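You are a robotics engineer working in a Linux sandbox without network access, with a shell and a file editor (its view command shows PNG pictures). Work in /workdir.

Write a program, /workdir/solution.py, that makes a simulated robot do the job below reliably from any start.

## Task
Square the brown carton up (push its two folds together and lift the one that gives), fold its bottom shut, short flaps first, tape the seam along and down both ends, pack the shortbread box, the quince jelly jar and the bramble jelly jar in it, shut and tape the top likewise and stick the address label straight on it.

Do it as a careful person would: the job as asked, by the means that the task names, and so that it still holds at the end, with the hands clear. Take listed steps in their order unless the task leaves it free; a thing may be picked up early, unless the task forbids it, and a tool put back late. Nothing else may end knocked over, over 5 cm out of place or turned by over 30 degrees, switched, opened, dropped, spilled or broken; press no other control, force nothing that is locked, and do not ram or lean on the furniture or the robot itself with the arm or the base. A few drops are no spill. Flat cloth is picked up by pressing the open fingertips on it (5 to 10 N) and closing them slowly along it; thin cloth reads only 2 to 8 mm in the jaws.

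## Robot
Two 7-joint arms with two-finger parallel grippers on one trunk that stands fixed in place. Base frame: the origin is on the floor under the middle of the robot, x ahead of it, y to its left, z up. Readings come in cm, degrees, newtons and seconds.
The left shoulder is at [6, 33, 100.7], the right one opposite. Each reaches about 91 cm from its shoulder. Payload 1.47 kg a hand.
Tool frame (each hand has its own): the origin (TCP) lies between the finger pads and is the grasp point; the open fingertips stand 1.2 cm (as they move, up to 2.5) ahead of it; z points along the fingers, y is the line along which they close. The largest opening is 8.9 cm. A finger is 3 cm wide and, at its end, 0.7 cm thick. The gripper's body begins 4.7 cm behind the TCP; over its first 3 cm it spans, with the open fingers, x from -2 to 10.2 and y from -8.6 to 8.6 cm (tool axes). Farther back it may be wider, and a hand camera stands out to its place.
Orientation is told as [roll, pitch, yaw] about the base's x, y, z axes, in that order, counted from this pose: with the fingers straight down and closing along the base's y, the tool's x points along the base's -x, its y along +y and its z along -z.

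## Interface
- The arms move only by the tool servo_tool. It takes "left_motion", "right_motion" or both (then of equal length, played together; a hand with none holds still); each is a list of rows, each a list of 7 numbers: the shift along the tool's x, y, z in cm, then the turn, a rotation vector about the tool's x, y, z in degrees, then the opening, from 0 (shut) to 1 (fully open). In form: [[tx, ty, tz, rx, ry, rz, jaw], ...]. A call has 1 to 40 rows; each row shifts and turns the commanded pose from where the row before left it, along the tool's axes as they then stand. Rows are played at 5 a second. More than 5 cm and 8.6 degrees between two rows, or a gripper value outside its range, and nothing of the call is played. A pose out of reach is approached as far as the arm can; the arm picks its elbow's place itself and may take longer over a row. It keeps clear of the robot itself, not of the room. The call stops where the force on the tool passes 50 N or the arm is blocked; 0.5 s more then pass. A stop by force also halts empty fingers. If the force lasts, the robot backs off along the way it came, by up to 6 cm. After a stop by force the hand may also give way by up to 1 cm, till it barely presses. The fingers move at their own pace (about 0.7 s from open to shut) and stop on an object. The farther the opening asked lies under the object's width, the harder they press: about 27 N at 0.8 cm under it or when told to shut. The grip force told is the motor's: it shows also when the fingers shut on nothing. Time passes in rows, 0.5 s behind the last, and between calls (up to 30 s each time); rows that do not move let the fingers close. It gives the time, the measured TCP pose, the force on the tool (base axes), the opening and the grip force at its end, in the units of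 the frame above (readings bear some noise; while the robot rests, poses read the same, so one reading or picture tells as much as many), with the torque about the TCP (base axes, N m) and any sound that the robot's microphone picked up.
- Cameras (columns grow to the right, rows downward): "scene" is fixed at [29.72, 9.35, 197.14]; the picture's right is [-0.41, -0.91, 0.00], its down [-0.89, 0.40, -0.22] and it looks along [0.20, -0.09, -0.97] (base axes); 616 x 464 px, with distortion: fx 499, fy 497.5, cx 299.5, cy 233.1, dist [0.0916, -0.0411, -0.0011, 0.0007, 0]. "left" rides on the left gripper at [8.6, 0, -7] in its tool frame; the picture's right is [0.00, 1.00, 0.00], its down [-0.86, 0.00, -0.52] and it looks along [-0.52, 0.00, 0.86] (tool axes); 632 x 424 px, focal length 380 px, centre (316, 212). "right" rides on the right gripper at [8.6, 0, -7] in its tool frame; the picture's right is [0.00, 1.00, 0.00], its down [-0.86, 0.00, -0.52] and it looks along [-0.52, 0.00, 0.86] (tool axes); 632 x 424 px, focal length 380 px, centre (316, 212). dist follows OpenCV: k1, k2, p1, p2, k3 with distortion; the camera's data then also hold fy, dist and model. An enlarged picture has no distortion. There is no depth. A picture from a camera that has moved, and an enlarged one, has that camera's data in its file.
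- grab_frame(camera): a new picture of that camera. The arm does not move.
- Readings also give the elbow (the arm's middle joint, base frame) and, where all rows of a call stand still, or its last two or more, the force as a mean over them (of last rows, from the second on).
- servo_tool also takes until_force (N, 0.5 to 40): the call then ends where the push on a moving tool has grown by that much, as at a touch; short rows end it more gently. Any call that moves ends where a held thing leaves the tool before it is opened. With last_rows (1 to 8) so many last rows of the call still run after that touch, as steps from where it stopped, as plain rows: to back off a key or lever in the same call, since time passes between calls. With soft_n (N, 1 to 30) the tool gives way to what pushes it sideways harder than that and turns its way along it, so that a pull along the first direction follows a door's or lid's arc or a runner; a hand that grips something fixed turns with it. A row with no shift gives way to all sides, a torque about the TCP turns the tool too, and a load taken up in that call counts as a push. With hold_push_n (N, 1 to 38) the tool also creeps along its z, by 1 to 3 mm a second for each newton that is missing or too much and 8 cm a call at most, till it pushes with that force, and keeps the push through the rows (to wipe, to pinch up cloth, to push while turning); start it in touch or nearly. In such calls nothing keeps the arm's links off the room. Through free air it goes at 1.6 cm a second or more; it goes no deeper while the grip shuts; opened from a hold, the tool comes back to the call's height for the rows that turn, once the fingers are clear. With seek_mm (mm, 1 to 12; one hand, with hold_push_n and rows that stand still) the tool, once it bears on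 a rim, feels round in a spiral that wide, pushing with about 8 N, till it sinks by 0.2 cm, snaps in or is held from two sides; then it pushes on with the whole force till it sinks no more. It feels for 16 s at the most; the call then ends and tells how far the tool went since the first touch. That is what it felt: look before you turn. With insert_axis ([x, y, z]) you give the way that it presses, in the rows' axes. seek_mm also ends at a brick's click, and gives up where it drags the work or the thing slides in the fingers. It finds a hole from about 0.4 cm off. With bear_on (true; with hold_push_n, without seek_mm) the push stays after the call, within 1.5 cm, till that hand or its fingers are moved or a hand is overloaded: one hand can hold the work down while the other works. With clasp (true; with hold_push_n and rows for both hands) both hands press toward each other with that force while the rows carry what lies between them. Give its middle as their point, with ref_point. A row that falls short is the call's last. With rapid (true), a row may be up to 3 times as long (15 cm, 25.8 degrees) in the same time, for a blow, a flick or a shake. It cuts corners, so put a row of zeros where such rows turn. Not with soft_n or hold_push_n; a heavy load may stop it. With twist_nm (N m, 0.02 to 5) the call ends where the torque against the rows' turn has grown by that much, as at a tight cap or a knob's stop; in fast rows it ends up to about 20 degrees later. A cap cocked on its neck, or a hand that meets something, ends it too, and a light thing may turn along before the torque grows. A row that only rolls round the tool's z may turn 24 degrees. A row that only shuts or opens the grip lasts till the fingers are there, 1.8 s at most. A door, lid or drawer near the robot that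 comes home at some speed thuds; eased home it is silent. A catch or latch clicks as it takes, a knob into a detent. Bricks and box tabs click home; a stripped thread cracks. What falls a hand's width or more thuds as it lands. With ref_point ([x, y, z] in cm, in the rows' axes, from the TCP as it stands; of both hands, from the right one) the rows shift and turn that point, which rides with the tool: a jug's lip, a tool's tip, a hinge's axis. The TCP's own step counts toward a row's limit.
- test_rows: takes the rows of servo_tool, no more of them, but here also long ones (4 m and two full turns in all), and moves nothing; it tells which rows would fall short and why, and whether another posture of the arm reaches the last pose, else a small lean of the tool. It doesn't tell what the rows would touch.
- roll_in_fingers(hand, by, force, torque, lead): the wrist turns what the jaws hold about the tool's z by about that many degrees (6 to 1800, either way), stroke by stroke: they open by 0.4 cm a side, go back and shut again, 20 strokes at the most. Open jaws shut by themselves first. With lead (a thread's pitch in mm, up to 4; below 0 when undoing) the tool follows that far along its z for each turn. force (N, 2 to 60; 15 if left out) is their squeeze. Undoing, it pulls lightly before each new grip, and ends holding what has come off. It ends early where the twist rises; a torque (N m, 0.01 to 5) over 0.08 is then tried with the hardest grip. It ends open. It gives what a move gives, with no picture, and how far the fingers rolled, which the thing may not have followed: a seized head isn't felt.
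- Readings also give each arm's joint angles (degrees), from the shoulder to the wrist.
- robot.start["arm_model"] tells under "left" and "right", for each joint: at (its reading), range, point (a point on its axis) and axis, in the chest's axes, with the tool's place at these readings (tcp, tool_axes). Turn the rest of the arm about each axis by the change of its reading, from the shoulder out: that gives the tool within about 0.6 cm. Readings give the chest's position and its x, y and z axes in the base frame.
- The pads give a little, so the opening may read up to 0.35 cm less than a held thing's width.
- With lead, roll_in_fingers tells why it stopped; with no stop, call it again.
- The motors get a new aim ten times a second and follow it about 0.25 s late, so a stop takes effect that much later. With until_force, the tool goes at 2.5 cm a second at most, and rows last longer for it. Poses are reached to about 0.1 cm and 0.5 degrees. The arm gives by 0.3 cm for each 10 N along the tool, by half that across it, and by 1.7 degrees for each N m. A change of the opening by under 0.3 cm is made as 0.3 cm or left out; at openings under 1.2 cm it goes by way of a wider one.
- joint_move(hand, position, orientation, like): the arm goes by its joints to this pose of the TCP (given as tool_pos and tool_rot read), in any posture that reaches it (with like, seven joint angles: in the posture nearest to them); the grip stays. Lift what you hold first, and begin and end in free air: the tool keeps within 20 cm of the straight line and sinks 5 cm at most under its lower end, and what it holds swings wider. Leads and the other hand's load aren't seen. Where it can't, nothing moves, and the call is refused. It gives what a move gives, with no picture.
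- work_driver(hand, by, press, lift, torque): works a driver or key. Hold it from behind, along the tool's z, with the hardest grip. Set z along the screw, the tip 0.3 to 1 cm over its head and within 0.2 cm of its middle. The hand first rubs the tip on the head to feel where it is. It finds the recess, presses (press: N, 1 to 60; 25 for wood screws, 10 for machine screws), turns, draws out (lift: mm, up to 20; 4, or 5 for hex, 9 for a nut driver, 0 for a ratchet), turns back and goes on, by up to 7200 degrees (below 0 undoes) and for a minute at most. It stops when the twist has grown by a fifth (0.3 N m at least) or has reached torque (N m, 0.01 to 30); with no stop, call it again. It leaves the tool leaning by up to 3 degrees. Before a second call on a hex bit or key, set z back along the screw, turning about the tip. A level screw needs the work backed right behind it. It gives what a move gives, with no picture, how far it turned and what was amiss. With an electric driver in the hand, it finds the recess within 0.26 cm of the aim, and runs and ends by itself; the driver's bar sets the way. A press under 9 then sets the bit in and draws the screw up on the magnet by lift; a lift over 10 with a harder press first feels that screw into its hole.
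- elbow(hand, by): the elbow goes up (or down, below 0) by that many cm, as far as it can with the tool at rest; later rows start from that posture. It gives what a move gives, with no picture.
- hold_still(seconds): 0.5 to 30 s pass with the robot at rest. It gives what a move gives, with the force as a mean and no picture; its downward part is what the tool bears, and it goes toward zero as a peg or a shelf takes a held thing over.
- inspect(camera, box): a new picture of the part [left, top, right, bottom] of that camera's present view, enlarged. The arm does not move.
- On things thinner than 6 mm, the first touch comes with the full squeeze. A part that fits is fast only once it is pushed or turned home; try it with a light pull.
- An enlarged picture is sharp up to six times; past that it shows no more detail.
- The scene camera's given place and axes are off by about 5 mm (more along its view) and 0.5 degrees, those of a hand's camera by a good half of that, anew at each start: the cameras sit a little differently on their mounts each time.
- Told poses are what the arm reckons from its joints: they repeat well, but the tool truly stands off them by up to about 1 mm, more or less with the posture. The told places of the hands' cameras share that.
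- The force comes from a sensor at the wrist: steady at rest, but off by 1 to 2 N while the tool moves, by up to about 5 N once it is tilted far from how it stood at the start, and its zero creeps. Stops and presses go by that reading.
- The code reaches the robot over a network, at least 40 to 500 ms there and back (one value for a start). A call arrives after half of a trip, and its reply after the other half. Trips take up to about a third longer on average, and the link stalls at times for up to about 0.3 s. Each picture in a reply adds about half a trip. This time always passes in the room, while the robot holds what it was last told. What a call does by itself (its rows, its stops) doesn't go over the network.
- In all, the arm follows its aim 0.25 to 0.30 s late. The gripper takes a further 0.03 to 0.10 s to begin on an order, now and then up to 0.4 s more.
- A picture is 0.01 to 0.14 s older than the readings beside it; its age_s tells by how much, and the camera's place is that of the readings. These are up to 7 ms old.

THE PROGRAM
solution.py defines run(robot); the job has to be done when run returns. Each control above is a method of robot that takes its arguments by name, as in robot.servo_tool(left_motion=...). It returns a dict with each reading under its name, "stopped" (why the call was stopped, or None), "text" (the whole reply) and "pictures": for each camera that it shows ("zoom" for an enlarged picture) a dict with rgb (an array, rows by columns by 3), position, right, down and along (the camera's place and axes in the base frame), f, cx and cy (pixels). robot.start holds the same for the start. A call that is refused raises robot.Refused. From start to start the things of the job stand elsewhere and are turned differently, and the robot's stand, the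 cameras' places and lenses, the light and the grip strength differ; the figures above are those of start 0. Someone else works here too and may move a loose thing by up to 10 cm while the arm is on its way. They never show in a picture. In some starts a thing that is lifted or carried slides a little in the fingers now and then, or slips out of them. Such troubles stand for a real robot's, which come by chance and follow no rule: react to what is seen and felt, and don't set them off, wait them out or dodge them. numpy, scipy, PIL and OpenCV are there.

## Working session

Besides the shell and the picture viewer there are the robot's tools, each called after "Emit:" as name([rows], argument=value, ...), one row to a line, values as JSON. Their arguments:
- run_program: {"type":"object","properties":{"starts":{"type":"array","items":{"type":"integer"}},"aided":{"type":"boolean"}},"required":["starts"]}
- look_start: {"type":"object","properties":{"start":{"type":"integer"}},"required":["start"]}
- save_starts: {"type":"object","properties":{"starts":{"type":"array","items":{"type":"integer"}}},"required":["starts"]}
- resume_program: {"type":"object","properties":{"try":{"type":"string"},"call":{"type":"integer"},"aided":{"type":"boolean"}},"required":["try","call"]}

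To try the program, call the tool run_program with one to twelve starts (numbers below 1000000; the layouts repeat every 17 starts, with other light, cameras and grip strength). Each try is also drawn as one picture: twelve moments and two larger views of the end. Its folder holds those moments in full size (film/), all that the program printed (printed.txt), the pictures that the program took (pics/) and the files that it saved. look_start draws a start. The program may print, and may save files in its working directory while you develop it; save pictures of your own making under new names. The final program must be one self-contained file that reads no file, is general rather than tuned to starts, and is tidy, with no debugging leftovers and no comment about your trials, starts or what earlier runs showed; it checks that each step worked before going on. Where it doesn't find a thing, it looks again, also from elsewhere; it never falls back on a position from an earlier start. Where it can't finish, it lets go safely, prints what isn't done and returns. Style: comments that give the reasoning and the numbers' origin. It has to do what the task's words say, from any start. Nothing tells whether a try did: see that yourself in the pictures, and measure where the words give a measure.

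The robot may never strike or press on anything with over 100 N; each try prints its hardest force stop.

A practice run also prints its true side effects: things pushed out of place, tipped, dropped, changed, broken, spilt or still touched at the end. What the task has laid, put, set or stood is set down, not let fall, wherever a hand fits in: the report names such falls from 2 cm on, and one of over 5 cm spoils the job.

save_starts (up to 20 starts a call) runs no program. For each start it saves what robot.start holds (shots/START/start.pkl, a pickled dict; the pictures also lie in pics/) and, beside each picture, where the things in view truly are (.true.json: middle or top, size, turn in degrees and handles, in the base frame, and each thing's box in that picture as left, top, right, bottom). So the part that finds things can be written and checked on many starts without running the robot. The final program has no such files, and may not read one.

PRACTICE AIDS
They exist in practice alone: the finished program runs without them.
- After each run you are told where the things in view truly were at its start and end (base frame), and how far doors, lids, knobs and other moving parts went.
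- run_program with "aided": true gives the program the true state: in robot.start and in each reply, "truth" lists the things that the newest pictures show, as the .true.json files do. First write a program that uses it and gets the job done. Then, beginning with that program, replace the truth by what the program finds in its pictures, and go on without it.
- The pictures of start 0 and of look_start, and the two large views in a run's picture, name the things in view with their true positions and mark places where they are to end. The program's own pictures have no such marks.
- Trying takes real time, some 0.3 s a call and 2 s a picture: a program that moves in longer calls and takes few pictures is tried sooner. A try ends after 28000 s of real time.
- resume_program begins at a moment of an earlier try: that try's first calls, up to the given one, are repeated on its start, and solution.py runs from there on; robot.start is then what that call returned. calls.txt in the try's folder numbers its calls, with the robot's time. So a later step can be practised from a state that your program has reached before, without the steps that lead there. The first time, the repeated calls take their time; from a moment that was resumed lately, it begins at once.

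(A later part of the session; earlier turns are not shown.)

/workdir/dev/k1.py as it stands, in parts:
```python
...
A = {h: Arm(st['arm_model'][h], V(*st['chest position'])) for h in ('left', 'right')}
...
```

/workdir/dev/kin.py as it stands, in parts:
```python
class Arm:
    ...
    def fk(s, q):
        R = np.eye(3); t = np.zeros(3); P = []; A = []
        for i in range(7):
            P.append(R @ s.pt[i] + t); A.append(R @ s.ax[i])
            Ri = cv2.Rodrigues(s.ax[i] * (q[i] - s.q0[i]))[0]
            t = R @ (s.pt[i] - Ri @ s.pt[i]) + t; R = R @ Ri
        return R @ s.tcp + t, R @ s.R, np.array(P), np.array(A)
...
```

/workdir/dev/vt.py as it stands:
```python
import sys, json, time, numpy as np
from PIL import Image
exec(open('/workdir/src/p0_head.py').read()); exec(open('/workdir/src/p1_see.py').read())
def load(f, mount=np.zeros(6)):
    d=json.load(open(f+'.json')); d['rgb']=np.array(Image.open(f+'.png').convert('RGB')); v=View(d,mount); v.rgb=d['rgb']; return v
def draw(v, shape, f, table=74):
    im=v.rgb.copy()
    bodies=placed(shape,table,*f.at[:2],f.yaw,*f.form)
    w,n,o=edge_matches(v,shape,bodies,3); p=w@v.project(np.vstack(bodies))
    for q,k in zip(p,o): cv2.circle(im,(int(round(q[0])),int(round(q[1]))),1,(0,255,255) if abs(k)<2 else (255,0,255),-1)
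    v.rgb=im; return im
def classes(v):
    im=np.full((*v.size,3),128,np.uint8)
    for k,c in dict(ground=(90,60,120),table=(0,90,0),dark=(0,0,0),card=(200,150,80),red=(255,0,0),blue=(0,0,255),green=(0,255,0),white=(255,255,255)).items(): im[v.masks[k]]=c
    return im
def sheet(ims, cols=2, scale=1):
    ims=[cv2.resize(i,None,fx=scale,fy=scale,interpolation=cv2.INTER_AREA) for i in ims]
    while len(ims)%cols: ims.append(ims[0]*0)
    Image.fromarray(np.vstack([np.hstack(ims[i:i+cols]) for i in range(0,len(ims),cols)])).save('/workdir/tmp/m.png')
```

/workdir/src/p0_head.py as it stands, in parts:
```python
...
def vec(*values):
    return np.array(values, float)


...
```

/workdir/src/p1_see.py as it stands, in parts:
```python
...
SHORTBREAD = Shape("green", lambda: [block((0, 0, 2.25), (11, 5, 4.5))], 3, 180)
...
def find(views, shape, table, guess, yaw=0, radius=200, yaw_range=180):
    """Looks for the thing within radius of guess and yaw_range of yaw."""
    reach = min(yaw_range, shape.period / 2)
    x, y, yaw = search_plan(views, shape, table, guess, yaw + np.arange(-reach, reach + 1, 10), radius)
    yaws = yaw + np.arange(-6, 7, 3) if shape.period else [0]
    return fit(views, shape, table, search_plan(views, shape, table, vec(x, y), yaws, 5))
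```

Emit:
run_program(starts=[18,21,23,24,25,31,33,32], aided=true)

```text
start 18: the program ran to its end; ended at 1373 s after 624 calls; force stops 0; side effects: none; picture: runs/080_start18/film.png
truly, at the start (base frame, cm): brown carton middle [61.6, 18.0, 74.2], turned -82.0 degrees; shortbread box middle [65.6, 47.2, 76.2], turned 8.0 degrees; brown carton inside top [57.7, 17.4, 80.3], turned -82.0 degrees; quince jelly jar middle [61.3, 36.7, 77.0], turned 139.0 degrees; bramble jelly jar middle [77.8, 28.8, 77.0], turned 150.0 degrees; address label middle [61.9, -36.2, 81.5], turned -78.0 degrees; brown carton back bottom flap middle [55.7, 5.0, 75.0], turned to 0.0 degrees (shut 90.0, open 0.0); brown carton back wall middle [63.2, 6.1, 75.0], turned to 178.0 degrees (shut 90.0, open 0.0); brown carton left bottom flap middle [53.8, 21.4, 74.8], turned to 0.0 degrees (shut 90.0, open 0.0); brown carton back top flap middle [70.8, 7.1, 75.0], turned to 0.0 degrees (shut 90.0, open 0.0); brown carton left wall middle [60.9, 22.4, 74.8], turned to 2.0 degrees (shut 90.0, open 0.0); brown carton front bottom flap middle [54.0, 16.9, 74.2], turned to 0.0 degrees (shut 90.0, open 0.0); red tape gun middle [71.9, -18.8, 76.9], turned 5.0 degrees; brown carton left top flap middle [68.1, 23.4, 74.8], turned to 0.0 degrees (shut 90.0, open 0.0); brown carton front top flap middle [69.1, 19.0, 74.2], turned to 0.0 degrees (shut 90.0, open 0.0); label stand middle [64.5, -35.6, 77.7], turned -78.0 degrees
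truly, at the end (base frame, cm): brown carton middle [67.8, 9.6, 78.7], turned -90.0 degrees; address label middle [58.6, 9.1, 83.5], turned 0.0 degrees; brown carton left top flap middle [61.6, 17.2, 82.9], turned to 89.8 degrees (shut 90.0, open 0.0); brown carton left wall middle [61.6, 20.3, 78.7], turned to 89.6 degrees (shut 90.0, open 0.0); label stand middle [64.5, -35.6, 77.7], turned -78.0 degrees; brown carton back top flap middle [58.5, 9.5, 83.3], turned to 90.1 degrees (shut 90.0, open 0.0); brown carton front top flap middle [64.7, 9.6, 83.3], turned to 90.1 degrees (shut 90.0, open 0.0); brown carton back wall middle [55.4, 9.5, 78.7], turned to 90.4 degrees (shut 90.0, open 0.0); red tape gun middle [71.9, -18.9, 76.9], turned 5.0 degrees; brown carton right top flap middle [61.6, 2.0, 82.9], turned to 89.8 degrees (shut 90.0, open 0.0); brown carton right wall middle [61.6, -1.1, 78.7], turned to 89.6 degrees (shut 90.0, open 0.0)
truly, parts that move: brown carton back bottom flap turns from 90 (shut) to 0 (open) degrees: 0 at the start, 0 to 91.4 on the way, 90 at the end; brown carton back wall turns from 90 (shut) to 0 (open) degrees: 178 at the start, 45 to 178 on the way, 90.4 at the end; brown carton left bottom flap turns from 90 (shut) to 0 (open) degrees: 0 at the start, 0 to 114.5 on the way, 89.6 at the end; brown carton back top flap turns from 90 (shut) to 0 (open) degrees: 0 at the start, -2.7 to 90.5 on the way, 90.1 at the end; brown carton left wall turns from 90 (shut) to 0 (open) degrees: 2 at the start, 2 to 135 on the way, 89.6 at the end; brown carton front bottom flap turns from 90 (shut) to 0 (open) degrees: 0 at the start, 0 to 90.5 on the way, 90 at the end; brown carton left top flap turns from 90 (shut) to 0 (open) degrees: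 0 at the start, -3.3 to 114.4 on the way, 89.8 at the end; brown carton front top flap turns from 90 (shut) to 0 (open) degrees: 0 at the start, 0 to 91.9 on the way, 90.1 at the end
The carton is packed, taped and labelled.

start 21: the program ran to its end; ended at 1650 s after 699 calls; force stops 0; side effects: none; picture: runs/080_start21/film.png
truly, at the start (base frame, cm): brown carton middle [61.2, 10.4, 74.2], turned -94.0 degrees; shortbread box middle [66.1, 31.8, 76.2], turned 108.0 degrees; brown carton inside top [57.2, 10.7, 80.3], turned -94.0 degrees; quince jelly jar middle [80.0, 28.0, 77.0], turned -91.0 degrees; bramble jelly jar middle [63.0, 46.3, 77.0], turned 30.0 degrees; address label middle [70.8, -40.8, 81.5], turned -74.0 degrees; brown carton back bottom flap middle [52.6, -1.0, 75.0], turned to 0.0 degrees (shut 90.0, open 0.0); brown carton left bottom flap middle [54.3, 15.4, 74.8], turned to 0.0 degrees (shut 90.0, open 0.0); brown carton back wall middle [60.3, -1.6, 75.0], turned to 178.0 degrees (shut 90.0, open 0.0); brown carton left wall middle [61.5, 14.9, 74.8], turned to 2.0 degrees (shut 90.0, open 0.0); brown carton front bottom flap middle [53.5, 11.0, 74.2], turned to 0.0 degrees (shut 90.0, open 0.0); brown carton back top flap middle [67.9, -2.1, 75.0], turned to 0.0 degrees (shut 90.0, open 0.0); brown carton left top flap middle [68.7, 14.3, 74.8], turned to 0.0 degrees (shut 90.0, open 0.0); brown carton front top flap middle [68.8, 9.8, 74.2], turned to 0.0 degrees (shut 90.0, open 0.0); red tape gun middle [71.9, -23.8, 76.9], turned 5.0 degrees
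truly, at the end (base frame, cm): brown carton middle [67.7, 5.0, 78.7], turned -90.0 degrees; address label middle [58.7, 4.7, 83.5], turned 0.0 degrees; brown carton left top flap middle [61.6, 12.6, 82.9], turned to 89.7 degrees (shut 90.0, open 0.0); brown carton left wall middle [61.5, 15.7, 78.7], turned to 89.7 degrees (shut 90.0, open 0.0); brown carton back top flap middle [58.4, 5.0, 83.3], turned to 90.1 degrees (shut 90.0, open 0.0); label stand middle [73.4, -40.1, 77.7], turned -74.0 degrees; brown carton front top flap middle [64.6, 5.0, 83.3], turned to 90.1 degrees (shut 90.0, open 0.0); red tape gun middle [72.3, -23.5, 76.9], turned 5.0 degrees; brown carton right top flap middle [61.5, -2.6, 82.9], turned to 89.7 degrees (shut 90.0, open 0.0); brown carton back wall middle [55.3, 5.0, 78.7], turned to 90.3 degrees (shut 90.0, open 0.0); brown carton right wall middle [61.5, -5.7, 78.7], turned to 89.7 degrees (shut 90.0, open 0.0)
truly, parts that move: brown carton back bottom flap turns from 90 (shut) to 0 (open) degrees: 0 at the start, 0 to 91.7 on the way, 90 at the end; brown carton left bottom flap turns from 90 (shut) to 0 (open) degrees: 0 at the start, 0 to 114.2 on the way, 89.6 at the end; brown carton back wall turns from 90 (shut) to 0 (open) degrees: 178 at the start, 45 to 178 on the way, 90.3 at the end; brown carton left wall turns from 90 (shut) to 0 (open) degrees: 2 at the start, 2 to 135 on the way, 89.7 at the end; brown carton front bottom flap turns from 90 (shut) to 0 (open) degrees: 0 at the start, 0 to 90.5 on the way, 90 at the end; brown carton back top flap turns from 90 (shut) to 0 (open) degrees: 0 at the start, -6 to 90.5 on the way, 90.1 at the end; brown carton left top flap turns from 90 (shut) to 0 (open) degrees: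 0 at the start, -3.6 to 114.3 on the way, 89.7 at the end; brown carton front top flap turns from 90 (shut) to 0 (open) degrees: 0 at the start, -0.3 to 91.8 on the way, 90.1 at the end
The carton is packed, taped and labelled.

start 23: the program ran to its end; ended at 1427 s after 638 calls; force stops 0; side effects: none; picture: runs/080_start23/film.png
truly, at the start (base frame, cm): brown carton middle [66.4, 1.6, 74.2], turned -69.0 degrees; shortbread box middle [75.1, 32.3, 76.2], turned -120.0 degrees; brown carton inside top [62.7, 0.2, 80.3], turned -69.0 degrees; quince jelly jar middle [60.0, 21.8, 77.0], turned -177.0 degrees; bramble jelly jar middle [70.8, 19.6, 77.0], turned 42.0 degrees; address label middle [70.4, -46.1, 81.5], turned -116.0 degrees; brown carton back bottom flap middle [63.5, -12.3, 75.0], turned to 0.0 degrees (shut 90.0, open 0.0); brown carton right bottom flap middle [65.5, -16.4, 74.4], turned to -0.0 degrees (shut 90.0, open 0.0); brown carton front bottom flap middle [59.2, -1.1, 74.2], turned to 0.0 degrees (shut 90.0, open 0.0); brown carton left bottom flap middle [58.0, 3.2, 74.8], turned to 0.0 degrees (shut 90.0, open 0.0); brown carton back wall middle [70.6, -9.6, 75.0], turned to 178.0 degrees (shut 90.0, open 0.0); brown carton left wall middle [64.8, 5.8, 74.8], turned to 2.0 degrees (shut 90.0, open 0.0); red tape gun middle [71.9, -28.8, 76.9], turned 5.0 degrees
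truly, at the end (base frame, cm): brown carton middle [68.0, -0.6, 78.7], turned -90.0 degrees; address label middle [58.8, -0.9, 83.5], turned 0.0 degrees; brown carton right top flap middle [61.8, -8.2, 82.9], turned to 89.7 degrees (shut 90.0, open 0.0); brown carton left top flap middle [61.8, 7.0, 82.9], turned to 89.7 degrees (shut 90.0, open 0.0); brown carton right wall middle [61.8, -11.3, 78.7], turned to 89.6 degrees (shut 90.0, open 0.0); brown carton left wall middle [61.8, 10.1, 78.7], turned to 89.6 degrees (shut 90.0, open 0.0); red tape gun middle [72.0, -29.0, 76.9], turned 5.0 degrees; label stand middle [72.9, -47.3, 77.7], turned -116.0 degrees; brown carton back top flap middle [58.7, -0.6, 83.3], turned to 90.1 degrees (shut 90.0, open 0.0); brown carton front top flap middle [64.9, -0.6, 83.3], turned to 90.1 degrees (shut 90.0, open 0.0); brown carton back wall middle [55.6, -0.6, 78.7], turned to 90.4 degrees (shut 90.0, open 0.0)
truly, parts that move: brown carton back bottom flap turns from 90 (shut) to 0 (open) degrees: 0 at the start, 0 to 91.3 on the way, 90 at the end; brown carton right bottom flap turns from 90 (shut) to 0 (open) degrees: -0 at the start, -0 to 113.7 on the way, 89.6 at the end; brown carton front bottom flap turns from 90 (shut) to 0 (open) degrees: 0 at the start, 0 to 90.5 on the way, 90 at the end; brown carton left bottom flap turns from 90 (shut) to 0 (open) degrees: 0 at the start, 0 to 114.1 on the way, 89.6 at the end; brown carton back wall turns from 90 (shut) to 0 (open) degrees: 178 at the start, 45 to 178 on the way, 90.4 at the end; brown carton left wall turns from 90 (shut) to 0 (open) degrees: 2 at the start, 2 to 135 on the way, 89.6 at the end; brown carton left top flap turns from 90 (shut) to 0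 (open) degrees: 0 at the start, -2.8 to 114 on the way, 89.7 at the end; brown carton back top flap turns from 90 (shut) to 0 (open) degrees: 0 at the start, -1.7 to 90.4 on the way, 90.1 at the end
The carton is packed, taped and labelled.

start 24: the program ran to its end; ended at 918 s after 425 calls; force stops 0; side effects: none; picture: runs/080_start24/film.png
truly, at the start (base frame, cm): brown carton middle [61.8, 20.3, 74.2], turned -75.0 degrees; shortbread box middle [75.4, 40.4, 76.2], turned -26.0 degrees; brown carton inside top [58.0, 19.3, 80.3], turned -75.0 degrees; quince jelly jar middle [62.7, 39.0, 77.0], turned -6.0 degrees; bramble jelly jar middle [57.9, 55.7, 77.0], turned -175.0 degrees; address label middle [66.7, -32.0, 81.5], turned -125.0 degrees; brown carton back bottom flap middle [57.5, 6.8, 75.0], turned to 0.0 degrees (shut 90.0, open 0.0); brown carton left bottom flap middle [53.6, 22.8, 74.8], turned to 0.0 degrees (shut 90.0, open 0.0); brown carton front bottom flap middle [54.4, 18.4, 74.2], turned to 0.0 degrees (shut 90.0, open 0.0); brown carton left wall middle [60.6, 24.7, 74.8], turned to 2.0 degrees (shut 90.0, open 0.0); brown carton back wall middle [64.9, 8.8, 75.0], turned to 178.0 degrees (shut 90.0, open 0.0); red tape gun middle [71.9, -13.8, 76.9], turned 5.0 degrees; brown carton left top flap middle [67.6, 26.6, 74.8], turned to 0.0 degrees (shut 90.0, open 0.0); brown carton back top flap middle [72.3, 10.8, 75.0], turned to 0.0 degrees (shut 90.0, open 0.0); brown carton front top flap middle [69.2, 22.3, 74.2], turned to 0.0 degrees (shut 90.0, open 0.0); label stand middle [68.9, -33.5, 77.7], turned -125.0 degrees
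truly, at the end (base frame, cm): brown carton middle [67.3, 14.4, 78.7], turned -89.0 degrees; shortbread box middle [75.4, 40.4, 76.2], turned -26.0 degrees; brown carton inside top [61.1, 14.3, 74.8], turned -89.0 degrees; quince jelly jar middle [62.6, 46.9, 77.0], turned -8.0 degrees; bramble jelly jar middle [57.9, 55.7, 77.0], turned -175.0 degrees; address label middle [66.7, -32.0, 81.5], turned -125.0 degrees; brown carton left top flap middle [60.9, 25.0, 86.0], turned to 0.0 degrees (shut 90.0, open 0.0); brown carton back top flap middle [55.0, 14.2, 86.4], turned to 1.0 degrees (shut 90.0, open 0.0); brown carton front top flap middle [67.3, 14.4, 86.4], turned to 0.6 degrees (shut 90.0, open 0.0); brown carton left wall middle [60.9, 25.0, 78.7], turned to 89.7 degrees (shut 90.0, open 0.0); brown carton back wall middle [54.9, 14.2, 78.7], turned to 90.3 degrees (shut 90.0, open 0.0); label stand middle [68.9, -33.5, 77.7], turned -125.0 degrees; brown carton left bottom flap middle [61.0, 21.9, 74.6], turned to 89.9 degrees (shut 90.0, open 0.0); brown carton right top flap middle [61.3, 3.6, 86.0], turned to -0.0 degrees (shut 90.0, open 0.0); brown carton back bottom flap middle [58.0, 14.2, 74.2], turned to 90.2 degrees (shut 90.0, open 0.0); brown carton front bottom flap middle [64.2, 14.4, 74.2], turned to 90.3 degrees (shut 90.0, open 0.0)
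truly, parts that move: brown carton back bottom flap turns from 90 (shut) to 0 (open) degrees: 0 at the start, 0 to 91.5 on the way, 90.2 at the end; brown carton left bottom flap turns from 90 (shut) to 0 (open) degrees: 0 at the start, 0 to 114.4 on the way, 89.9 at the end; brown carton front bottom flap turns from 90 (shut) to 0 (open) degrees: 0 at the start, 0 to 90.5 on the way, 90.3 at the end; brown carton left wall turns from 90 (shut) to 0 (open) degrees: 2 at the start, 2 to 135 on the way, 89.7 at the end; brown carton back wall turns from 90 (shut) to 0 (open) degrees: 178 at the start, 45 to 178 on the way, 90.3 at the end; brown carton left top flap turns from 90 (shut) to 0 (open) degrees: 0 at the start, 0 to 0 on the way, 0 at the end; brown carton back top flap turns from 90 (shut) to 0 (open) degrees: 0 at the start, -2.4 to 1.9 on the way, 1 at the end; brown carton front top flap turns from 90 (shut) to 0 (open) degrees: 0 at the start, -0.2 to 3.8 on the way, 0.6 at the end
Stopped, since the shortbread box does not stay in its place. Not done: packing, folding the top, taping the top, sticking the label on.

start 25: the program ran to its end; ended at 1489 s after 709 calls; force stops 0; side effects: none; picture: runs/080_start25/film.png
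truly, at the start (base frame, cm): brown carton middle [61.6, 8.4, 74.2], turned -78.0 degrees; shortbread box middle [76.1, 34.0, 76.2], turned -95.0 degrees; brown carton inside top [57.7, 7.6, 80.3], turned -78.0 degrees; quince jelly jar middle [65.2, 43.5, 77.0], turned 23.0 degrees; bramble jelly jar middle [59.6, 25.1, 77.0], turned 85.0 degrees; address label middle [60.8, -39.8, 81.5], turned -83.0 degrees; brown carton left bottom flap middle [53.5, 11.3, 74.8], turned to 0.0 degrees (shut 90.0, open 0.0); brown carton back bottom flap middle [56.7, -4.9, 75.0], turned to 0.0 degrees (shut 90.0, open 0.0); brown carton left wall middle [60.6, 12.8, 74.8], turned to 2.0 degrees (shut 90.0, open 0.0); brown carton front bottom flap middle [54.1, 6.8, 74.2], turned to 0.0 degrees (shut 90.0, open 0.0); brown carton back wall middle [64.1, -3.3, 75.0], turned to 178.0 degrees (shut 90.0, open 0.0); brown carton left top flap middle [67.7, 14.4, 74.8], turned to 0.0 degrees (shut 90.0, open 0.0); brown carton front top flap middle [69.0, 10.1, 74.2], turned to 0.0 degrees (shut 90.0, open 0.0)
truly, at the end (base frame, cm): brown carton middle [67.9, 4.7, 78.7], turned -90.0 degrees; address label middle [58.7, 4.6, 83.5], turned 0.0 degrees; brown carton left top flap middle [61.7, 12.2, 82.9], turned to 89.8 degrees (shut 90.0, open 0.0); label stand middle [63.5, -39.4, 77.7], turned -83.0 degrees; brown carton left wall middle [61.7, 15.3, 78.7], turned to 89.7 degrees (shut 90.0, open 0.0); brown carton back top flap middle [58.6, 4.6, 83.3], turned to 90.1 degrees (shut 90.0, open 0.0); red tape gun middle [71.9, -23.9, 76.9], turned 4.0 degrees; brown carton front top flap middle [64.8, 4.7, 83.3], turned to 90.1 degrees (shut 90.0, open 0.0); brown carton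 right top flap middle [61.7, -3.0, 82.9], turned to 89.8 degrees (shut 90.0, open 0.0); brown carton right wall middle [61.7, -6.1, 78.7], turned to 89.7 degrees (shut 90.0, open 0.0); brown carton back wall middle [55.5, 4.6, 78.7], turned to 90.3 degrees (shut 90.0, open 0.0)
truly, parts that move: brown carton left bottom flap turns from 90 (shut) to 0 (open) degrees: 0 at the start, 0 to 114.7 on the way, 89.6 at the end; brown carton back bottom flap turns from 90 (shut) to 0 (open) degrees: 0 at the start, 0 to 90.7 on the way, 90 at the end; brown carton left wall turns from 90 (shut) to 0 (open) degrees: 2 at the start, 2 to 135 on the way, 89.7 at the end; brown carton front bottom flap turns from 90 (shut) to 0 (open) degrees: 0 at the start, 0 to 90.5 on the way, 90 at the end; brown carton back wall turns from 90 (shut) to 0 (open) degrees: 178 at the start, 45 to 178 on the way, 90.3 at the end; brown carton left top flap turns from 90 (shut) to 0 (open) degrees: 0 at the start, -3.6 to 114.7 on the way, 89.8 at the end; brown carton front top flap turns from 90 (shut) to 0 (open) degrees: 0 at the start, -0.4 to 91.8 on the way, 90.1 at the end; brown carton right bottom flap turns from 90 (shut) to 0 (open) degrees: -0 at the start, -0 to 114.1 on the way, 89.6 at the end
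The carton is packed, taped and labelled.

start 31: the program ran to its end; ended at 1408 s after 637 calls; force stops 0; side effects: none; picture: runs/080_start31/film.png
truly, at the start (base frame, cm): brown carton middle [62.9, -3.2, 74.2], turned -96.0 degrees; shortbread box middle [78.1, 17.1, 76.2], turned 78.0 degrees; brown carton inside top [59.0, -2.8, 80.3], turned -96.0 degrees; quince jelly jar middle [58.7, 18.5, 77.0], turned -88.0 degrees; bramble jelly jar middle [56.5, 30.4, 77.0], turned 97.0 degrees; address label middle [73.0, -49.1, 81.5], turned -88.0 degrees; brown carton right bottom flap middle [53.9, -18.8, 74.4], turned to -0.0 degrees (shut 90.0, open 0.0); brown carton back bottom flap middle [54.0, -14.3, 75.0], turned to 0.0 degrees (shut 90.0, open 0.0); brown carton back wall middle [61.6, -15.1, 75.0], turned to 178.0 degrees (shut 90.0, open 0.0); brown carton back top flap middle [69.2, -16.0, 75.0], turned to 0.0 degrees (shut 90.0, open 0.0); red tape gun middle [71.9, -33.8, 76.9], turned 5.0 degrees; brown carton front bottom flap middle [55.3, -2.3, 74.2], turned to 0.0 degrees (shut 90.0, open 0.0); brown carton left bottom flap middle [56.2, 2.1, 74.8], turned to 0.0 degrees (shut 90.0, open 0.0); brown carton front top flap middle [70.5, -4.0, 74.2], turned to 0.0 degrees (shut 90.0, open 0.0); brown carton left wall middle [63.4, 1.3, 74.8], turned to 2.0 degrees (shut 90.0, open 0.0); brown carton left top flap middle [70.6, 0.5, 74.8], turned to 0.0 degrees (shut 90.0, open 0.0)
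truly, at the end (base frame, cm): brown carton middle [67.9, -5.0, 78.7], turned -90.0 degrees; address label middle [58.8, -5.7, 83.5], turned 0.0 degrees; brown carton right top flap middle [61.6, -12.6, 82.9], turned to 89.7 degrees (shut 90.0, open 0.0); brown carton right wall middle [61.6, -15.7, 78.7], turned to 89.7 degrees (shut 90.0, open 0.0); brown carton back top flap middle [58.6, -5.0, 83.3], turned to 90.1 degrees (shut 90.0, open 0.0); red tape gun middle [71.9, -33.8, 76.9], turned 5.0 degrees; brown carton front top flap middle [64.8, -5.0, 83.3], turned to 90.1 degrees (shut 90.0, open 0.0); brown carton left top flap middle [61.8, 2.6, 82.9], turned to 89.7 degrees (shut 90.0, open 0.0); brown carton back wall middle [55.5, -5.0, 78.7], turned to 90.3 degrees (shut 90.0, open 0.0); brown carton left wall middle [61.8, 5.7, 78.7], turned to 89.7 degrees (shut 90.0, open 0.0); label stand middle [75.7, -49.1, 77.7], turned -88.0 degrees; brown carton back bottom flap middle [58.6, -5.0, 74.2], turned to 90.0 degrees (shut 90.0, open 0.0)
truly, parts that move: brown carton right bottom flap turns from 90 (shut) to 0 (open) degrees: -0 at the start, -0 to 114.3 on the way, 89.6 at the end; brown carton back bottom flap turns from 90 (shut) to 0 (open) degrees: 0 at the start, 0 to 91.7 on the way, 90 at the end; brown carton back wall turns from 90 (shut) to 0 (open) degrees: 178 at the start, 45 to 178 on the way, 90.3 at the end; brown carton back top flap turns from 90 (shut) to 0 (open) degrees: 0 at the start, -2.5 to 90.5 on the way, 90.1 at the end; brown carton front bottom flap turns from 90 (shut) to 0 (open) degrees: 0 at the start, 0 to 90.5 on the way, 90 at the end; brown carton left bottom flap turns from 90 (shut) to 0 (open) degrees: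 0 at the start, 0 to 113.7 on the way, 89.6 at the end; brown carton front top flap turns from 90 (shut) to 0 (open) degrees: 0 at the start, -0.3 to 91.9 on the way, 90.1 at the end; brown carton left wall turns from 90 (shut) to 0 (open) degrees: 2 at the start, 2 to 135 on the way, 89.7 at the end
The carton is packed, taped and labelled.

start 33: the program ran to its end; ended at 1325 s after 518 calls; force stops 0; side effects: none; picture: runs/080_start33/film.png
truly, at the start (base frame, cm): shortbread box middle [64.9, 14.6, 76.2], turned -12.0 degrees; brown carton inside top [60.5, -12.8, 80.3], turned -119.0 degrees; quince jelly jar middle [68.5, 5.4, 77.0], turned -150.0 degrees; bramble jelly jar middle [69.6, 27.0, 77.0], turned -109.0 degrees; address label middle [59.7, -60.7, 81.5], turned -87.0 degrees; brown carton back bottom flap middle [51.5, -21.4, 75.0], turned to 0.0 degrees (shut 90.0, open 0.0); brown carton back wall middle [58.1, -25.2, 75.0], turned to 178.0 degrees (shut 90.0, open 0.0); brown carton front bottom flap middle [57.3, -11.0, 74.2], turned to 0.0 degrees (shut 90.0, open 0.0); brown carton left bottom flap middle [59.9, -7.2, 74.8], turned to 0.0 degrees (shut 90.0, open 0.0); brown carton back top flap middle [64.7, -28.9, 75.0], turned to 0.0 degrees (shut 90.0, open 0.0); brown carton left wall middle [66.2, -10.8, 74.8], turned to 2.0 degrees (shut 90.0, open 0.0)
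truly, at the end (base frame, cm): brown carton middle [55.3, -5.1, 84.6], turned -89.0 degrees; brown carton inside top [61.5, -5.0, 88.6], turned -89.0 degrees; quince jelly jar middle [70.2, 11.5, 77.0], turned -150.0 degrees; bramble jelly jar middle [69.6, 27.0, 77.0], turned -109.0 degrees; address label middle [59.7, -60.7, 81.5], turned -87.0 degrees; brown carton right bottom flap middle [61.6, -12.6, 88.8], turned to 89.9 degrees (shut 90.0, open 0.0); brown carton right wall middle [61.7, -15.7, 84.6], turned to 89.6 degrees (shut 90.0, open 0.0); brown carton front bottom flap middle [58.4, -5.0, 89.2], turned to 90.3 degrees (shut 90.0, open 0.0); brown carton back bottom flap middle [64.6, -5.0, 89.2], turned to 90.3 degrees (shut 90.0, open 0.0); brown carton right top flap middle [61.6, -15.7, 77.4], turned to -0.0 degrees (shut 90.0, open 0.0); brown carton left wall middle [61.3, 5.7, 84.6], turned to 89.6 degrees (shut 90.0, open 0.0); brown carton left bottom flap middle [61.4, 2.6, 88.8], turned to 89.9 degrees (shut 90.0, open 0.0); brown carton back wall middle [67.7, -4.9, 84.6], turned to 90.4 degrees (shut 90.0, open 0.0); red tape gun middle [72.2, -44.9, 76.9], turned 4.0 degrees; brown carton left top flap middle [61.3, 5.7, 77.4], turned to 0.0 degrees (shut 90.0, open 0.0); brown carton front top flap middle [55.3, -5.1, 77.0], turned to 0.7 degrees (shut 90.0, open 0.0)
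truly, parts that move: brown carton back bottom flap turns from 90 (shut) to 0 (open) degrees: 0 at the start, 0 to 91.5 on the way, 90.3 at the end; brown carton back wall turns from 90 (shut) to 0 (open) degrees: 178 at the start, 45 to 178 on the way, 90.4 at the end; brown carton front bottom flap turns from 90 (shut) to 0 (open) degrees: 0 at the start, 0 to 90.5 on the way, 90.3 at the end; brown carton left bottom flap turns from 90 (shut) to 0 (open) degrees: 0 at the start, 0 to 113.2 on the way, 89.9 at the end; brown carton back top flap turns from 90 (shut) to 0 (open) degrees: 0 at the start, -5.6 to 3.1 on the way, 1 at the end; brown carton left wall turns from 90 (shut) to 0 (open) degrees: 2 at the start, 2 to 135 on the way, 89.6 at the end; brown carton front top flap turns from 90 (shut) to 0 (open) degrees: 0 at the start, -1.3 to 4.7 on the way, 0.7 at the end; brown carton left top flap turns from 90 (shut) to 0 (open) degrees: 0 at the start, 0 to 0 on the way, 0 at the end
Stopped, since what was to be pressed gave way. Not done: taping the bottom, packing, folding the top, taping the top, sticking the label on.

start 32: the program ran to its end; ended at 844 s after 421 calls; force stops 0; side effects: none; picture: runs/080_start32/film.png
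truly, at the start (base frame, cm): brown carton middle [69.1, 20.0, 74.2], turned -120.0 degrees; shortbread box middle [74.0, 40.6, 76.2], turned 155.0 degrees; brown carton inside top [65.7, 22.0, 80.3], turned -120.0 degrees; quince jelly jar middle [59.2, 42.4, 77.0], turned -111.0 degrees; bramble jelly jar middle [63.5, 53.9, 77.0], turned 61.0 degrees; address label middle [73.9, -29.9, 81.5], turned -111.0 degrees; brown carton right bottom flap middle [54.6, 9.3, 74.4], turned to -0.0 degrees (shut 90.0, open 0.0); brown carton right wall middle [60.9, 5.7, 74.4], turned to 2.0 degrees (shut 90.0, open 0.0); brown carton back wall middle [63.2, 9.6, 75.0], turned to 178.0 degrees (shut 90.0, open 0.0); brown carton back bottom flap middle [56.5, 13.4, 75.0], turned to 0.0 degrees (shut 90.0, open 0.0); brown carton right top flap middle [67.2, 2.1, 74.4], turned to -0.0 degrees (shut 90.0, open 0.0); brown carton back top flap middle [69.8, 5.8, 75.0], turned to 0.0 degrees (shut 90.0, open 0.0); brown carton left bottom flap middle [65.1, 27.5, 74.8], turned to 0.0 degrees (shut 90.0, open 0.0); brown carton front bottom flap middle [62.5, 23.8, 74.2], turned to 0.0 degrees (shut 90.0, open 0.0); red tape gun middle [71.9, -13.8, 76.9], turned 5.0 degrees; brown carton front top flap middle [75.8, 16.2, 74.2], turned to 0.0 degrees (shut 90.0, open 0.0)
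truly, at the end (base frame, cm): brown carton middle [67.3, 14.6, 78.7], turned -90.0 degrees; shortbread box middle [74.0, 40.6, 76.2], turned 155.0 degrees; brown carton inside top [61.1, 14.6, 74.8], turned -90.0 degrees; quince jelly jar middle [59.1, 46.6, 77.0], turned -108.0 degrees; address label middle [73.9, -29.9, 81.5], turned -111.0 degrees; brown carton left top flap middle [61.1, 25.2, 86.0], turned to 0.0 degrees (shut 90.0, open 0.0); brown carton back top flap middle [55.0, 14.5, 86.4], turned to 1.0 degrees (shut 90.0, open 0.0); brown carton front top flap middle [67.3, 14.6, 86.4], turned to 0.3 degrees (shut 90.0, open 0.0); brown carton left wall middle [61.1, 25.2, 78.7], turned to 89.8 degrees (shut 90.0, open 0.0); brown carton back wall middle [54.9, 14.5, 78.7], turned to 90.2 degrees (shut 90.0, open 0.0); brown carton left bottom flap middle [61.1, 22.2, 74.6], turned to 89.9 degrees (shut 90.0, open 0.0); brown carton right top flap middle [61.1, 3.9, 86.0], turned to -0.0 degrees (shut 90.0, open 0.0); brown carton back bottom flap middle [58.0, 14.5, 74.2], turned to 90.2 degrees (shut 90.0, open 0.0); label stand middle [76.4, -30.9, 77.7], turned -111.0 degrees; brown carton front bottom flap middle [64.2, 14.6, 74.2], turned to 90.3 degrees (shut 90.0, open 0.0); brown carton right wall middle [61.1, 3.9, 78.7], turned to 89.9 degrees (shut 90.0, open 0.0)
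truly, parts that move: brown carton right bottom flap turns from 90 (shut) to 0 (open) degrees: -0 at the start, -0 to 113.8 on the way, 89.9 at the end; brown carton right wall turns from 90 (shut) to 0 (open) degrees: 2 at the start, 2 to 90 on the way, 89.9 at the end; brown carton back wall turns from 90 (shut) to 0 (open) degrees: 178 at the start, 45 to 178 on the way, 90.2 at the end; brown carton back bottom flap turns from 90 (shut) to 0 (open) degrees: 0 at the start, 0 to 91.4 on the way, 90.2 at the end; brown carton right top flap turns from 90 (shut) to 0 (open) degrees: -0 at the start, -0 to -0 on the way, -0 at the end; brown carton back top flap turns from 90 (shut) to 0 (open) degrees: 0 at the start, -4.1 to 1.9 on the way, 1 at the end; brown carton left bottom flap turns from 90 (shut) to 0 (open) degrees: 0 at the start, 0 to 114.4 on the way, 89.9 at the end; brown carton front bottom flap turns from 90 (shut) to 0 (open) degrees: 0 at the start, 0 to 90.5 on the way, 90.3 at the end
Stopped, since the shortbread box does not stay in its place. Not done: packing, folding the top, taping the top, sticking the label on.
```

```bash
cd /workdir; src/sm 080; grep -E "FIT green" runs/080_start24/log.txt | head -6 | cut -c1-120;  grep -E "PIC.*hover" runs/080_start24/log.txt | sed -n 3,5p; grep -E "PIC.*hover" runs/080_start32/log.txt | sed -n 3,4p
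```

```text
18 (L1) 624 calls {'park': 2, 'place_flat': 1} | s3 snap; s6@503 out of reach; s6@503 would meet; s6 snap
21 (L4) 699 calls {'park': 4, 'place_flat': 1} | s3 snap; s4@322 the left hand lost what it held [note:490]; s6@483 the tape gun sits askew in the fingers [pick_gun:1325]; s6@507 the tape gun sits askew in the fingers [pick_gun:1325]; s6@583 out of reach; s6@583 would meet; s6 snap
23 (L6) 638 calls {'park': 2, 'place_flat': 1} | s0@22 the fingers missed the quince jelly jar [pick:954]; s3@245 out of reach; s3@245 would meet; s3 snap; s6@517 out of reach; s6@517 would meet; s6 snap; s6@518 out of reach; s6@518 would meet; s6@519 out of reach; s6@519 would meet; s6@519 the arm met something or fell short [move:538]
24 (L7) 425 calls {'park': 2, 'place_flat': 1, 'fold_short_flaps': 1, 'fold_long_flaps': 1} | s3 snap; s3@231 blocked; s3@231 the arm was stopped: stopped in row 5 (left hand): the arm was blocked (arm near the other arm); the commanded pose is now the mea; s3@232 REFUSED; s3@234 REFUSED; s3@236 REFUSED; s4@340 the shortbread box does not stay in its place [hover:943]; s4@381 the shortbread box does not stay in its place [hover:943]; s4@422 the shortbread box does not stay in its place [hover:943]; s4@425 the shortbread box does not stay in its place [achieve:799]
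25 (L8) 709 calls {'park': 2, 'place_flat': 1} | s3@197 the tape did not take [run_tape:1414]; s3 snap; s6 snap
31 (L14) 637 calls {'park': 4, 'place_flat': 1} | s3 snap; s6 snap
32 (L15) 421 calls {'park': 2, 'place_flat': 1, 'fold_short_flaps': 1, 'fold_long_flaps': 1} | s3 snap; s3@231 leant on; s3@231 the arm met something or fell short [move:538]; s4@336 the shortbread box does not stay in its place [hover:943]; s4@377 the shortbread box does not stay in its place [hover:943]; s4@418 the shortbread box does not stay in its place [hover:943]; s4@421 the shortbread box does not stay in its place [achieve:799]
33 (L16) 518 calls {'park': 4, 'place_flat': 1, 'tumble': 1, 'fold_short_flaps': 1, 'fold_long_flaps': 1} | s3@193 the tape gun sits askew in the fingers [pick_gun:1325]; s3@242 what was to be pressed gave way [press:571]; s3 snap; s3@360 out of reach; s3@360 would meet; s3 snap; s3 snap; s3@518 what was to be pressed gave way [achieve:799]
   FIT green lv3.0 [] -> [75.45, 40.18] -25.1 [] m1.00
   FIT green lv3.0 [] -> [75.21, 40.49] -23.9 [] m0.36
   FIT green lv3.0 [] -> [75.48, 40.46] -24.4 [] m0.99
   FIT green lv3.0 [] -> [75.12, 40.4] -22.4 [] m0.32
   FIT green lv3.0 [] -> [75.49, 40.48] -23.9 [] m0.97
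   FIT green lv3.0 [] -> [75.15, 40.47] -23.5 [] m0.34
312 PIC v312_left hover:935
320 PIC v320_left hover:935
328 PIC v328_left hover:935
308 PIC v308_left hover:935
316 PIC v316_left hover:935
```

```bash
cd /workdir; cat > tmp/t2.py <<'E'
exec(open('/workdir/dev/vt.py').read())
import pickle,base64,zlib,glob
def mounts(f):
    d=pickle.loads(zlib.decompress(base64.b85decode(eval(open(f).read())[0]))); return d['mounts'],d['table']
ims=[]
for run,p,g in (('080_start24','v312_left',(75.4,40.4)),('080_start32','v308_left',(74,40.6))):
    m,table=mounts(f'/workdir/runs/{run}/state4.txt')
    v=load(f'/workdir/runs/{run}/{p}',m['left'])
    f=find([v],SHORTBREAD,table,vec(*g),radius=14); print(f)
    a=classes(v); ims+=[draw(v,SHORTBREAD,f,table),a]
sheet(ims)
E
python tmp/t2.py
```

```text
Found(at=array([75.21284535, 40.49096969, 74.07413601]), yaw=np.float64(-23.891516122040436), form=array([], dtype=float64), match=np.float64(0.36135462151261627))
Found(at=array([81.33896532, 37.54494838, 74.06413601]), yaw=np.float64(-22.22004879588021), form=array([], dtype=float64), match=np.float64(0.12651867715497714))
```

View /workdir/tmp/m.png

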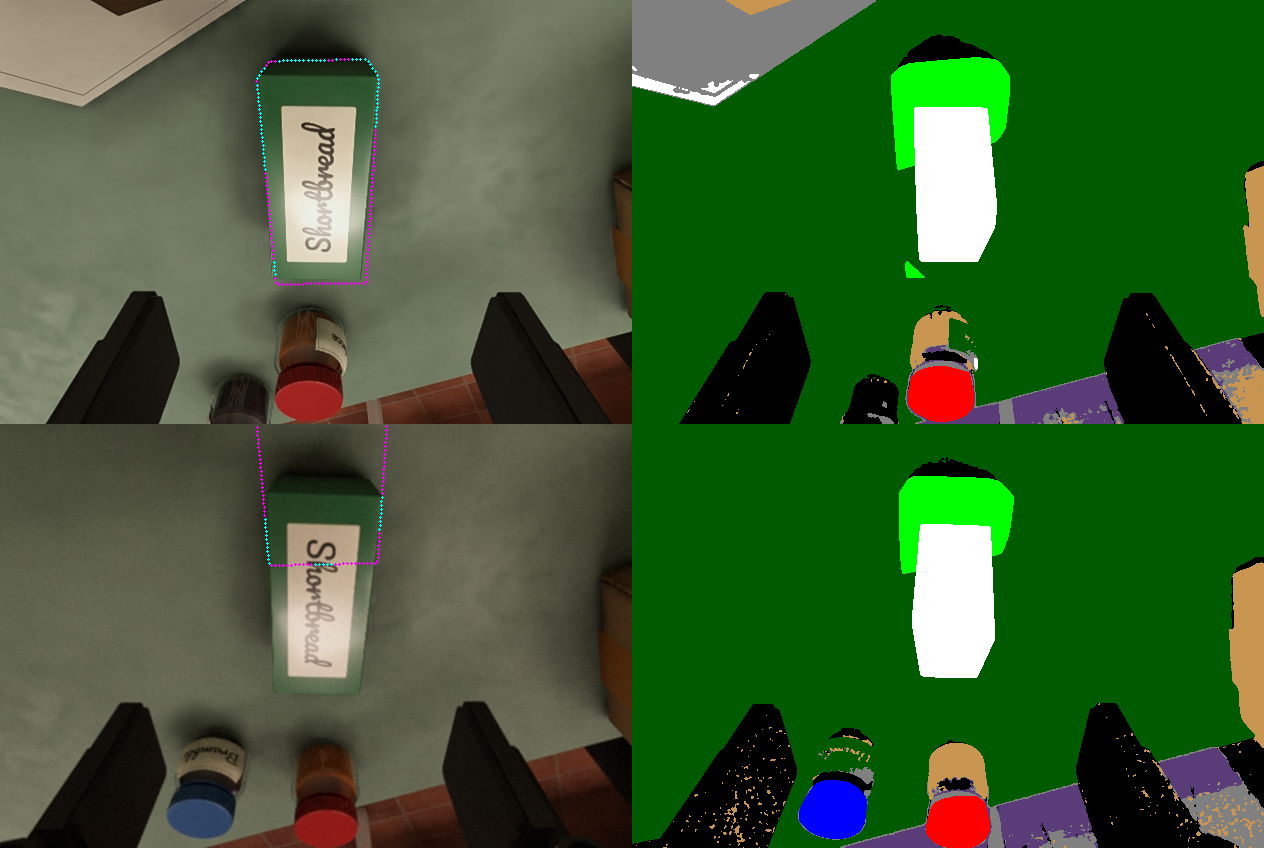

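```bash
cd /workdir; src/lg 080:24 226 238 j | cut -c1-250; echo; src/lg 080:32 229 234 j | cut -c1-260; echo;  src/lg 080:23 516 521 j | cut -c1-260; grep -h "would meet" runs/080_start23/log.txt | head -1 | cut -c60-400
```

```text
226 [524] run_tape:1445 R 44.3,32.2,100.5 F -0,-0,-5 w2.2 j 52,58,33,83,31,-65,-100 heard: rip
227 [526] run_tape:1445 R 46.0,30.1,103.0 F -1,1,-5 w2.2 j 46,54,36,88,29,-65,-91
228 [527] run_tape:1445 R 47.0,28.9,104.0 F -2,1,-4 w2.2 j 43,52,38,91,28,-65,-86 heard: snap
229 [530] run_tape:1448 R 39.5,38.1,93.4 F 0,-1,-4 w2.2 j 69,75,23,56,38,-62,-125
230 [535] run_tape:1449 L 51.9,61.5,112.0 F -0,1,-0 w8.9 j -81,-1,44,98,14,67,-41
231 [537] run_tape:1450 R 40.8,36.5,100.5 F 0,-1,-3 w2.2 j 84,60,-12,73,54,-50,-96 stopped in row 5 (left hand): the arm was blocked (arm near the other arm)
!!  Setback the arm was stopped: stopped in row 5 (left hand): the arm was blocked (arm near the other arm); the commanded pose is now the measured one ['run_tape:1450', 'roll:1378', 'go:548', 'move:536']
232 REFUSED joint_move ['stand_aside:719', 'withdraw:827'] it found no way there; nothing moved
233 [540] stand_aside:719 L 55.0,31.2,112.1 F 0,0,-0 w8.9 j -72,-30,57,110,32,69,-21
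234 REFUSED joint_move ['stand_aside:719', 'withdraw:827'] it found no way there; nothing moved
235 [543] stand_aside:719 L 54.9,31.1,112.1 F 0,0,-0 w8.9 j -105,-16,95,88,16,90,-10
236 REFUSED joint_move ['stand_aside:719', 'withdraw:827'] it found no way there; nothing moved
237 [548] return_gun:1345 R 66.3,-13.0,115.9 F -0,-1,-4 w2.2 j 49,12,-39,127,-15,-49,17
238 [557] return_gun:1348 R 57.5,-14.7,91.3 F -0,0,-4 w2.2 j -11,72,77,44,-41,121,-130

229 [493] run_tape:1448 R 39.5,38.4,93.1 F 2,2,-1 w2.2 j 70,76,20,55,40,-61,-125
230 [498] run_tape:1449 L 51.9,61.5,112.1 F 0,-0,0 w8.9 j -81,-2,44,99,14,66,-41
231 [503] run_tape:1450 R 56.0,18.2,120.4 F 1,2,-2 w2.2 j 57,20,-6,105,21,-36,-26 the right wrist leant on something, up to 7 N
!!  Setback the arm met something or fell short ['run_tape:1450', 'roll:1378', 'go:548', 'move:538']
232 [506] stand_aside:719 L 48.0,61.6,111.1 F 0,-0,0 w8.9 j -80,-1,43,96,7,76,-38
233 [509] return_gun:1345 R 65.9,-12.8,120.6 F 1,3,-2 w2.2 j 27,5,-13,126,-12,-42,10
234 [518] return_gun:1348 R 56.9,-13.0,93.5 F 0,1,-5 w2.2 j -13,67,72,48,-32,117,-125

516 [1181] run_tape:1445 R 51.1,15.9,98.0 F -1,1,-4 w2.2 j 89,49,-36,116,39,-58,-31
517 [1182] run_tape:1445 R 51.3,15.4,98.3 F -1,2,-4 w2.2 j 89,48,-36,117,38,-58,-29 right hand out of reach, approached as far as the arm can: row 2 (row 2: the arm would meet the other arm; short by 0.4 cm and 1.0 degrees) heard:
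518 [1183] run_tape:1445 R 51.3,15.4,98.3 F -1,2,-4 w2.2 j 89,48,-36,117,38,-58,-29 right hand out of reach, approached as far as the arm can: row 1 (row 1: the arm would meet the other arm; short by 0.6 cm and 1.0 degrees)
519 [1184] run_tape:1445 R 51.3,15.4,98.3 F -1,2,-4 w2.2 j 89,48,-36,117,38,-58,-29 right hand out of reach, approached as far as the arm can: row 1 (row 1: the arm would meet the other arm; short by 0.6 cm and 1.0 degrees)
!!  Setback the arm met something or fell short ['run_tape:1445', 'roll:1378', 'go:548', 'move:538']
520 [1187] withdraw:825 L 61.5,-3.9,102.0 F 1,-1,-1 w8.9 j -8,35,54,80,-23,60,-17
521 [1189] stand_aside:719 L 48.0,45.8,111.1 F 1,-1,-0 w8.9 j -20,-15,1,112,4,74,-19
91,39,-38,119,36,-54,-33 right hand out of reach, approached as far as the arm can: row 3 (row 3: the arm would meet the other arm; short by 0.3 cm and 1.0 degrees) heard: snap
```

```bash
cd /workdir; cat dev/k1.py | head -40; for r in 18:503 21:583 23:245 23:517 33:360 25:0 31:0; do d=runs/080_start${r%:*}; n=${r#*:}; [ $n != 0 ] && src/lg 080:${r%:*} $((n-22)) $n j | grep -E "hold.* L |^$n " | tail -2 | cut -c1-120; done
```

```text
import pickle, warnings
warnings.simplefilter('ignore')
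exec(open('lib.py').read()); exec(open('kin.py').read())
st = pickle.load(open('../shots/0/start.pkl', 'rb'))
A = {h: Arm(st['arm_model'][h], V(*st['chest position'])) for h in ('left', 'right')}
np.set_printoptions(precision=1, suppress=True, linewidth=160)
def follow(h, q, poses, name=''):
    q = np.radians(q); p0, R0_ = A[h].fk(q)[:2]
    for p, R in poses:
        rv = Rot.from_matrix(R0_.T @ R).as_rotvec(); n = max(1, int(np.linalg.norm(rv) / .15), int(np.linalg.norm(p - p0) / 4)); ok = True
        for i in range(1, n + 1):
            q, k = A[h].ik(p0 + (p - p0) * i / n, R0_ @ cv2.Rodrigues(rv * i / n)[0], q); ok &= k
        print(name, 'ok ' if ok else 'BAD', p, np.degrees(q), 'elbow', A[h].fk(q)[2][3], 'wrist', A[h].fk(q)[2][5]); p0, R0_ = p, R
    return np.degrees(q)
494 [1120] hold:1391 L 62.2,4.8,85.0 F 2,-2,18 w8.9 j -16,38,46,104,-29,34,-13
503 [1136] run_tape:1445 R 48.8,23.6,98.4 F -1,1,-3 w2.2 j 39,54,36,100,24,-73,-75 right hand out of reach, approached a
574 [1380] hold:1391 L 62.0,-0.1,85.0 F 3,-3,17 w9.0 j -10,42,46,98,-32,37,-11
583 [1397] run_tape:1445 R 50.0,19.4,98.3 F -1,0,-4 w2.2 j 34,52,38,106,25,-77,-76 right hand out of reach, approached a
235 [527] hold:1391 L 62.1,-5.1,91.0 F 1,-2,18 w8.9 j -4,43,49,87,-29,48,-14
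245 [544] run_tape:1445 R 51.3,15.0,104.2 F -0,1,-5 w2.2 j 91,39,-38,119,36,-54,-33 right hand out of reach, approached 
507 [1165] hold:1391 L 62.1,-5.1,85.0 F 2,-3,18 w9.0 j -3,47,45,90,-33,40,-13
517 [1182] run_tape:1445 R 51.3,15.4,98.3 F -1,2,-4 w2.2 j 89,48,-36,117,38,-58,-29 right hand out of reach, approached 
350 [890] hold:1391 L 61.8,-6.1,91.0 F 4,-4,17 w8.9 j -3,43,49,86,-30,48,-14
360 [910] run_tape:1445 R 51.0,15.4,104.7 F -5,9,10 w3.2 j 92,39,-39,118,38,-54,-37 right hand out of reach, approached 
```

```bash
cd /workdir/dev; cat kin.py | head -40; cat > k5.py <<'E'
exec(open('k1.py').read())
def segs(h,q):
    p,R,pts=A[h].fk(np.radians(q))[:3]
    P=[pts[1],pts[3],pts[5],pts[6],p-R[:,2]*15,p-R[:,2]*3]
    return P
def near(ql,qr):
    L,R=segs('left',ql),segs('right',qr); out=[]
    nm=['upper','fore','wrist','flange','hand']
    t=np.linspace(0,1,15)[:,None]
    for i in range(5):
        for j in range(5):
            a=L[i]+(L[i+1]-L[i])*t; b=R[j]+(R[j+1]-R[j])*t
            d=np.linalg.norm(a[:,None]-b[None],axis=2); k=np.unravel_index(d.argmin(),d.shape)
            out.append((round(d.min(),1),nm[i],nm[j],a[k[0]].round(0),b[k[1]].round(0)))
    for o in sorted(out,key=lambda o:o[0])[:3]: print('  ',*o)
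    print('   L',*[p.round(0) for p in L]); print('   R',*[p.round(0) for p in R])
for ql,qr in (((-16,38,46,104,-29,34,-13),(39,54,36,100,24,-73,-75)),((-4,43,49,87,-29,48,-14),(91,39,-38,119,36,-54,-33)),((-3,47,45,90,-33,40,-13),(89,48,-36,117,38,-58,-29))):
    near(ql,qr); print()
E
python k5.py
```

```text
class Arm:
    """forward and inverse kinematics from robot.start['arm_model']"""
    def __init__(s, m, chest):
        s.q0 = np.radians(m['at']); s.lim = np.radians(m['range'])
        s.pt = np.array(m['point']) + chest; s.ax = np.array(m['axis']); s.ax /= np.linalg.norm(s.ax, axis=1)[:, None]
        s.tcp = np.array(m['tcp']) + chest; s.R = Rot.from_matrix(np.array(m['tool_axes']).T).as_matrix()
    def fk(s, q):
        R = np.eye(3); t = np.zeros(3); P = []; A = []
        for i in range(7):
            P.append(R @ s.pt[i] + t); A.append(R @ s.ax[i])
            Ri = cv2.Rodrigues(s.ax[i] * (q[i] - s.q0[i]))[0]
            t = R @ (s.pt[i] - Ri @ s.pt[i]) + t; R = R @ Ri
        return R @ s.tcp + t, R @ s.R, np.array(P), np.array(A)
    def ik(s, p, R, q, n=60, rest=None):
        q = np.array(q, float)
        for it in range(n):
            pp, RR, P, A = s.fk(q)
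            e = np.r_[(p - pp) / 30, cv2.Rodrigues(R @ RR.T)[0].ravel()]
            if np.linalg.norm(e) < 1e-3: return q, True
            J = np.vstack([np.cross(A, pp - P).T / 30, A.T])
            dq = J.T @ np.linalg.solve(J @ J.T + 1e-3 * np.eye(6), e)
            m = np.abs(dq).max()
            q = np.clip(q + dq * min(1, 0.3 / m), s.lim[:, 0] + .05, s.lim[:, 1] - .05)
        return q, False
   10.5 fore hand [ 49.  19. 108.] [46. 22. 99.]
   11.5 wrist hand [ 52.  16. 106.] [46. 22. 99.]
   16.0 fore wrist [ 47.  20. 109.] [36. 15. 98.]
   L [  6.  33. 101.] [ 27.  35. 122.] [ 52.  16. 106.] [59.  9. 99.] [59.  9. 99.] [62.  6. 88.]
   R [  6. -33. 101.] [ 24. -14. 114.] [25. 13. 93.] [36. 15. 98.] [36. 15. 98.] [46. 22. 99.]

   9.6 fore hand [ 48.  12. 113.] [ 47.  13. 104.]
   11.8 wrist hand [ 53.   7. 112.] [ 48.  14. 104.]
   14.0 fore wrist [ 46.  14. 114.] [ 38.   9. 104.]
   L [  6.  33. 101.] [ 29.  31. 120.] [ 53.   7. 112.] [ 59.  -1. 105.] [ 59.  -1. 105.] [61. -5. 93.]
   R [  6. -33. 101.] [  9. -11. 121.] [29.  4. 96.] [ 38.   9. 104.] [ 38.   9. 104.] [ 48.  14. 104.]

   9.7 fore hand [ 50.  11. 107.] [48. 14. 98.]
   11.0 wrist hand [ 54.   8. 106.] [48. 14. 98.]
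   15.0 fore wrist [ 49.  12. 108.] [38.  9. 98.]
   L [  6.  33. 101.] [ 30.  31. 118.] [ 54.   8. 106.] [60. -1. 99.] [60. -1. 99.] [62. -4. 87.]
   R [  6. -33. 101.] [ 10.  -8. 117.] [30.  3. 91.] [38.  9. 98.] [38.  9. 98.] [48. 14. 98.]
```

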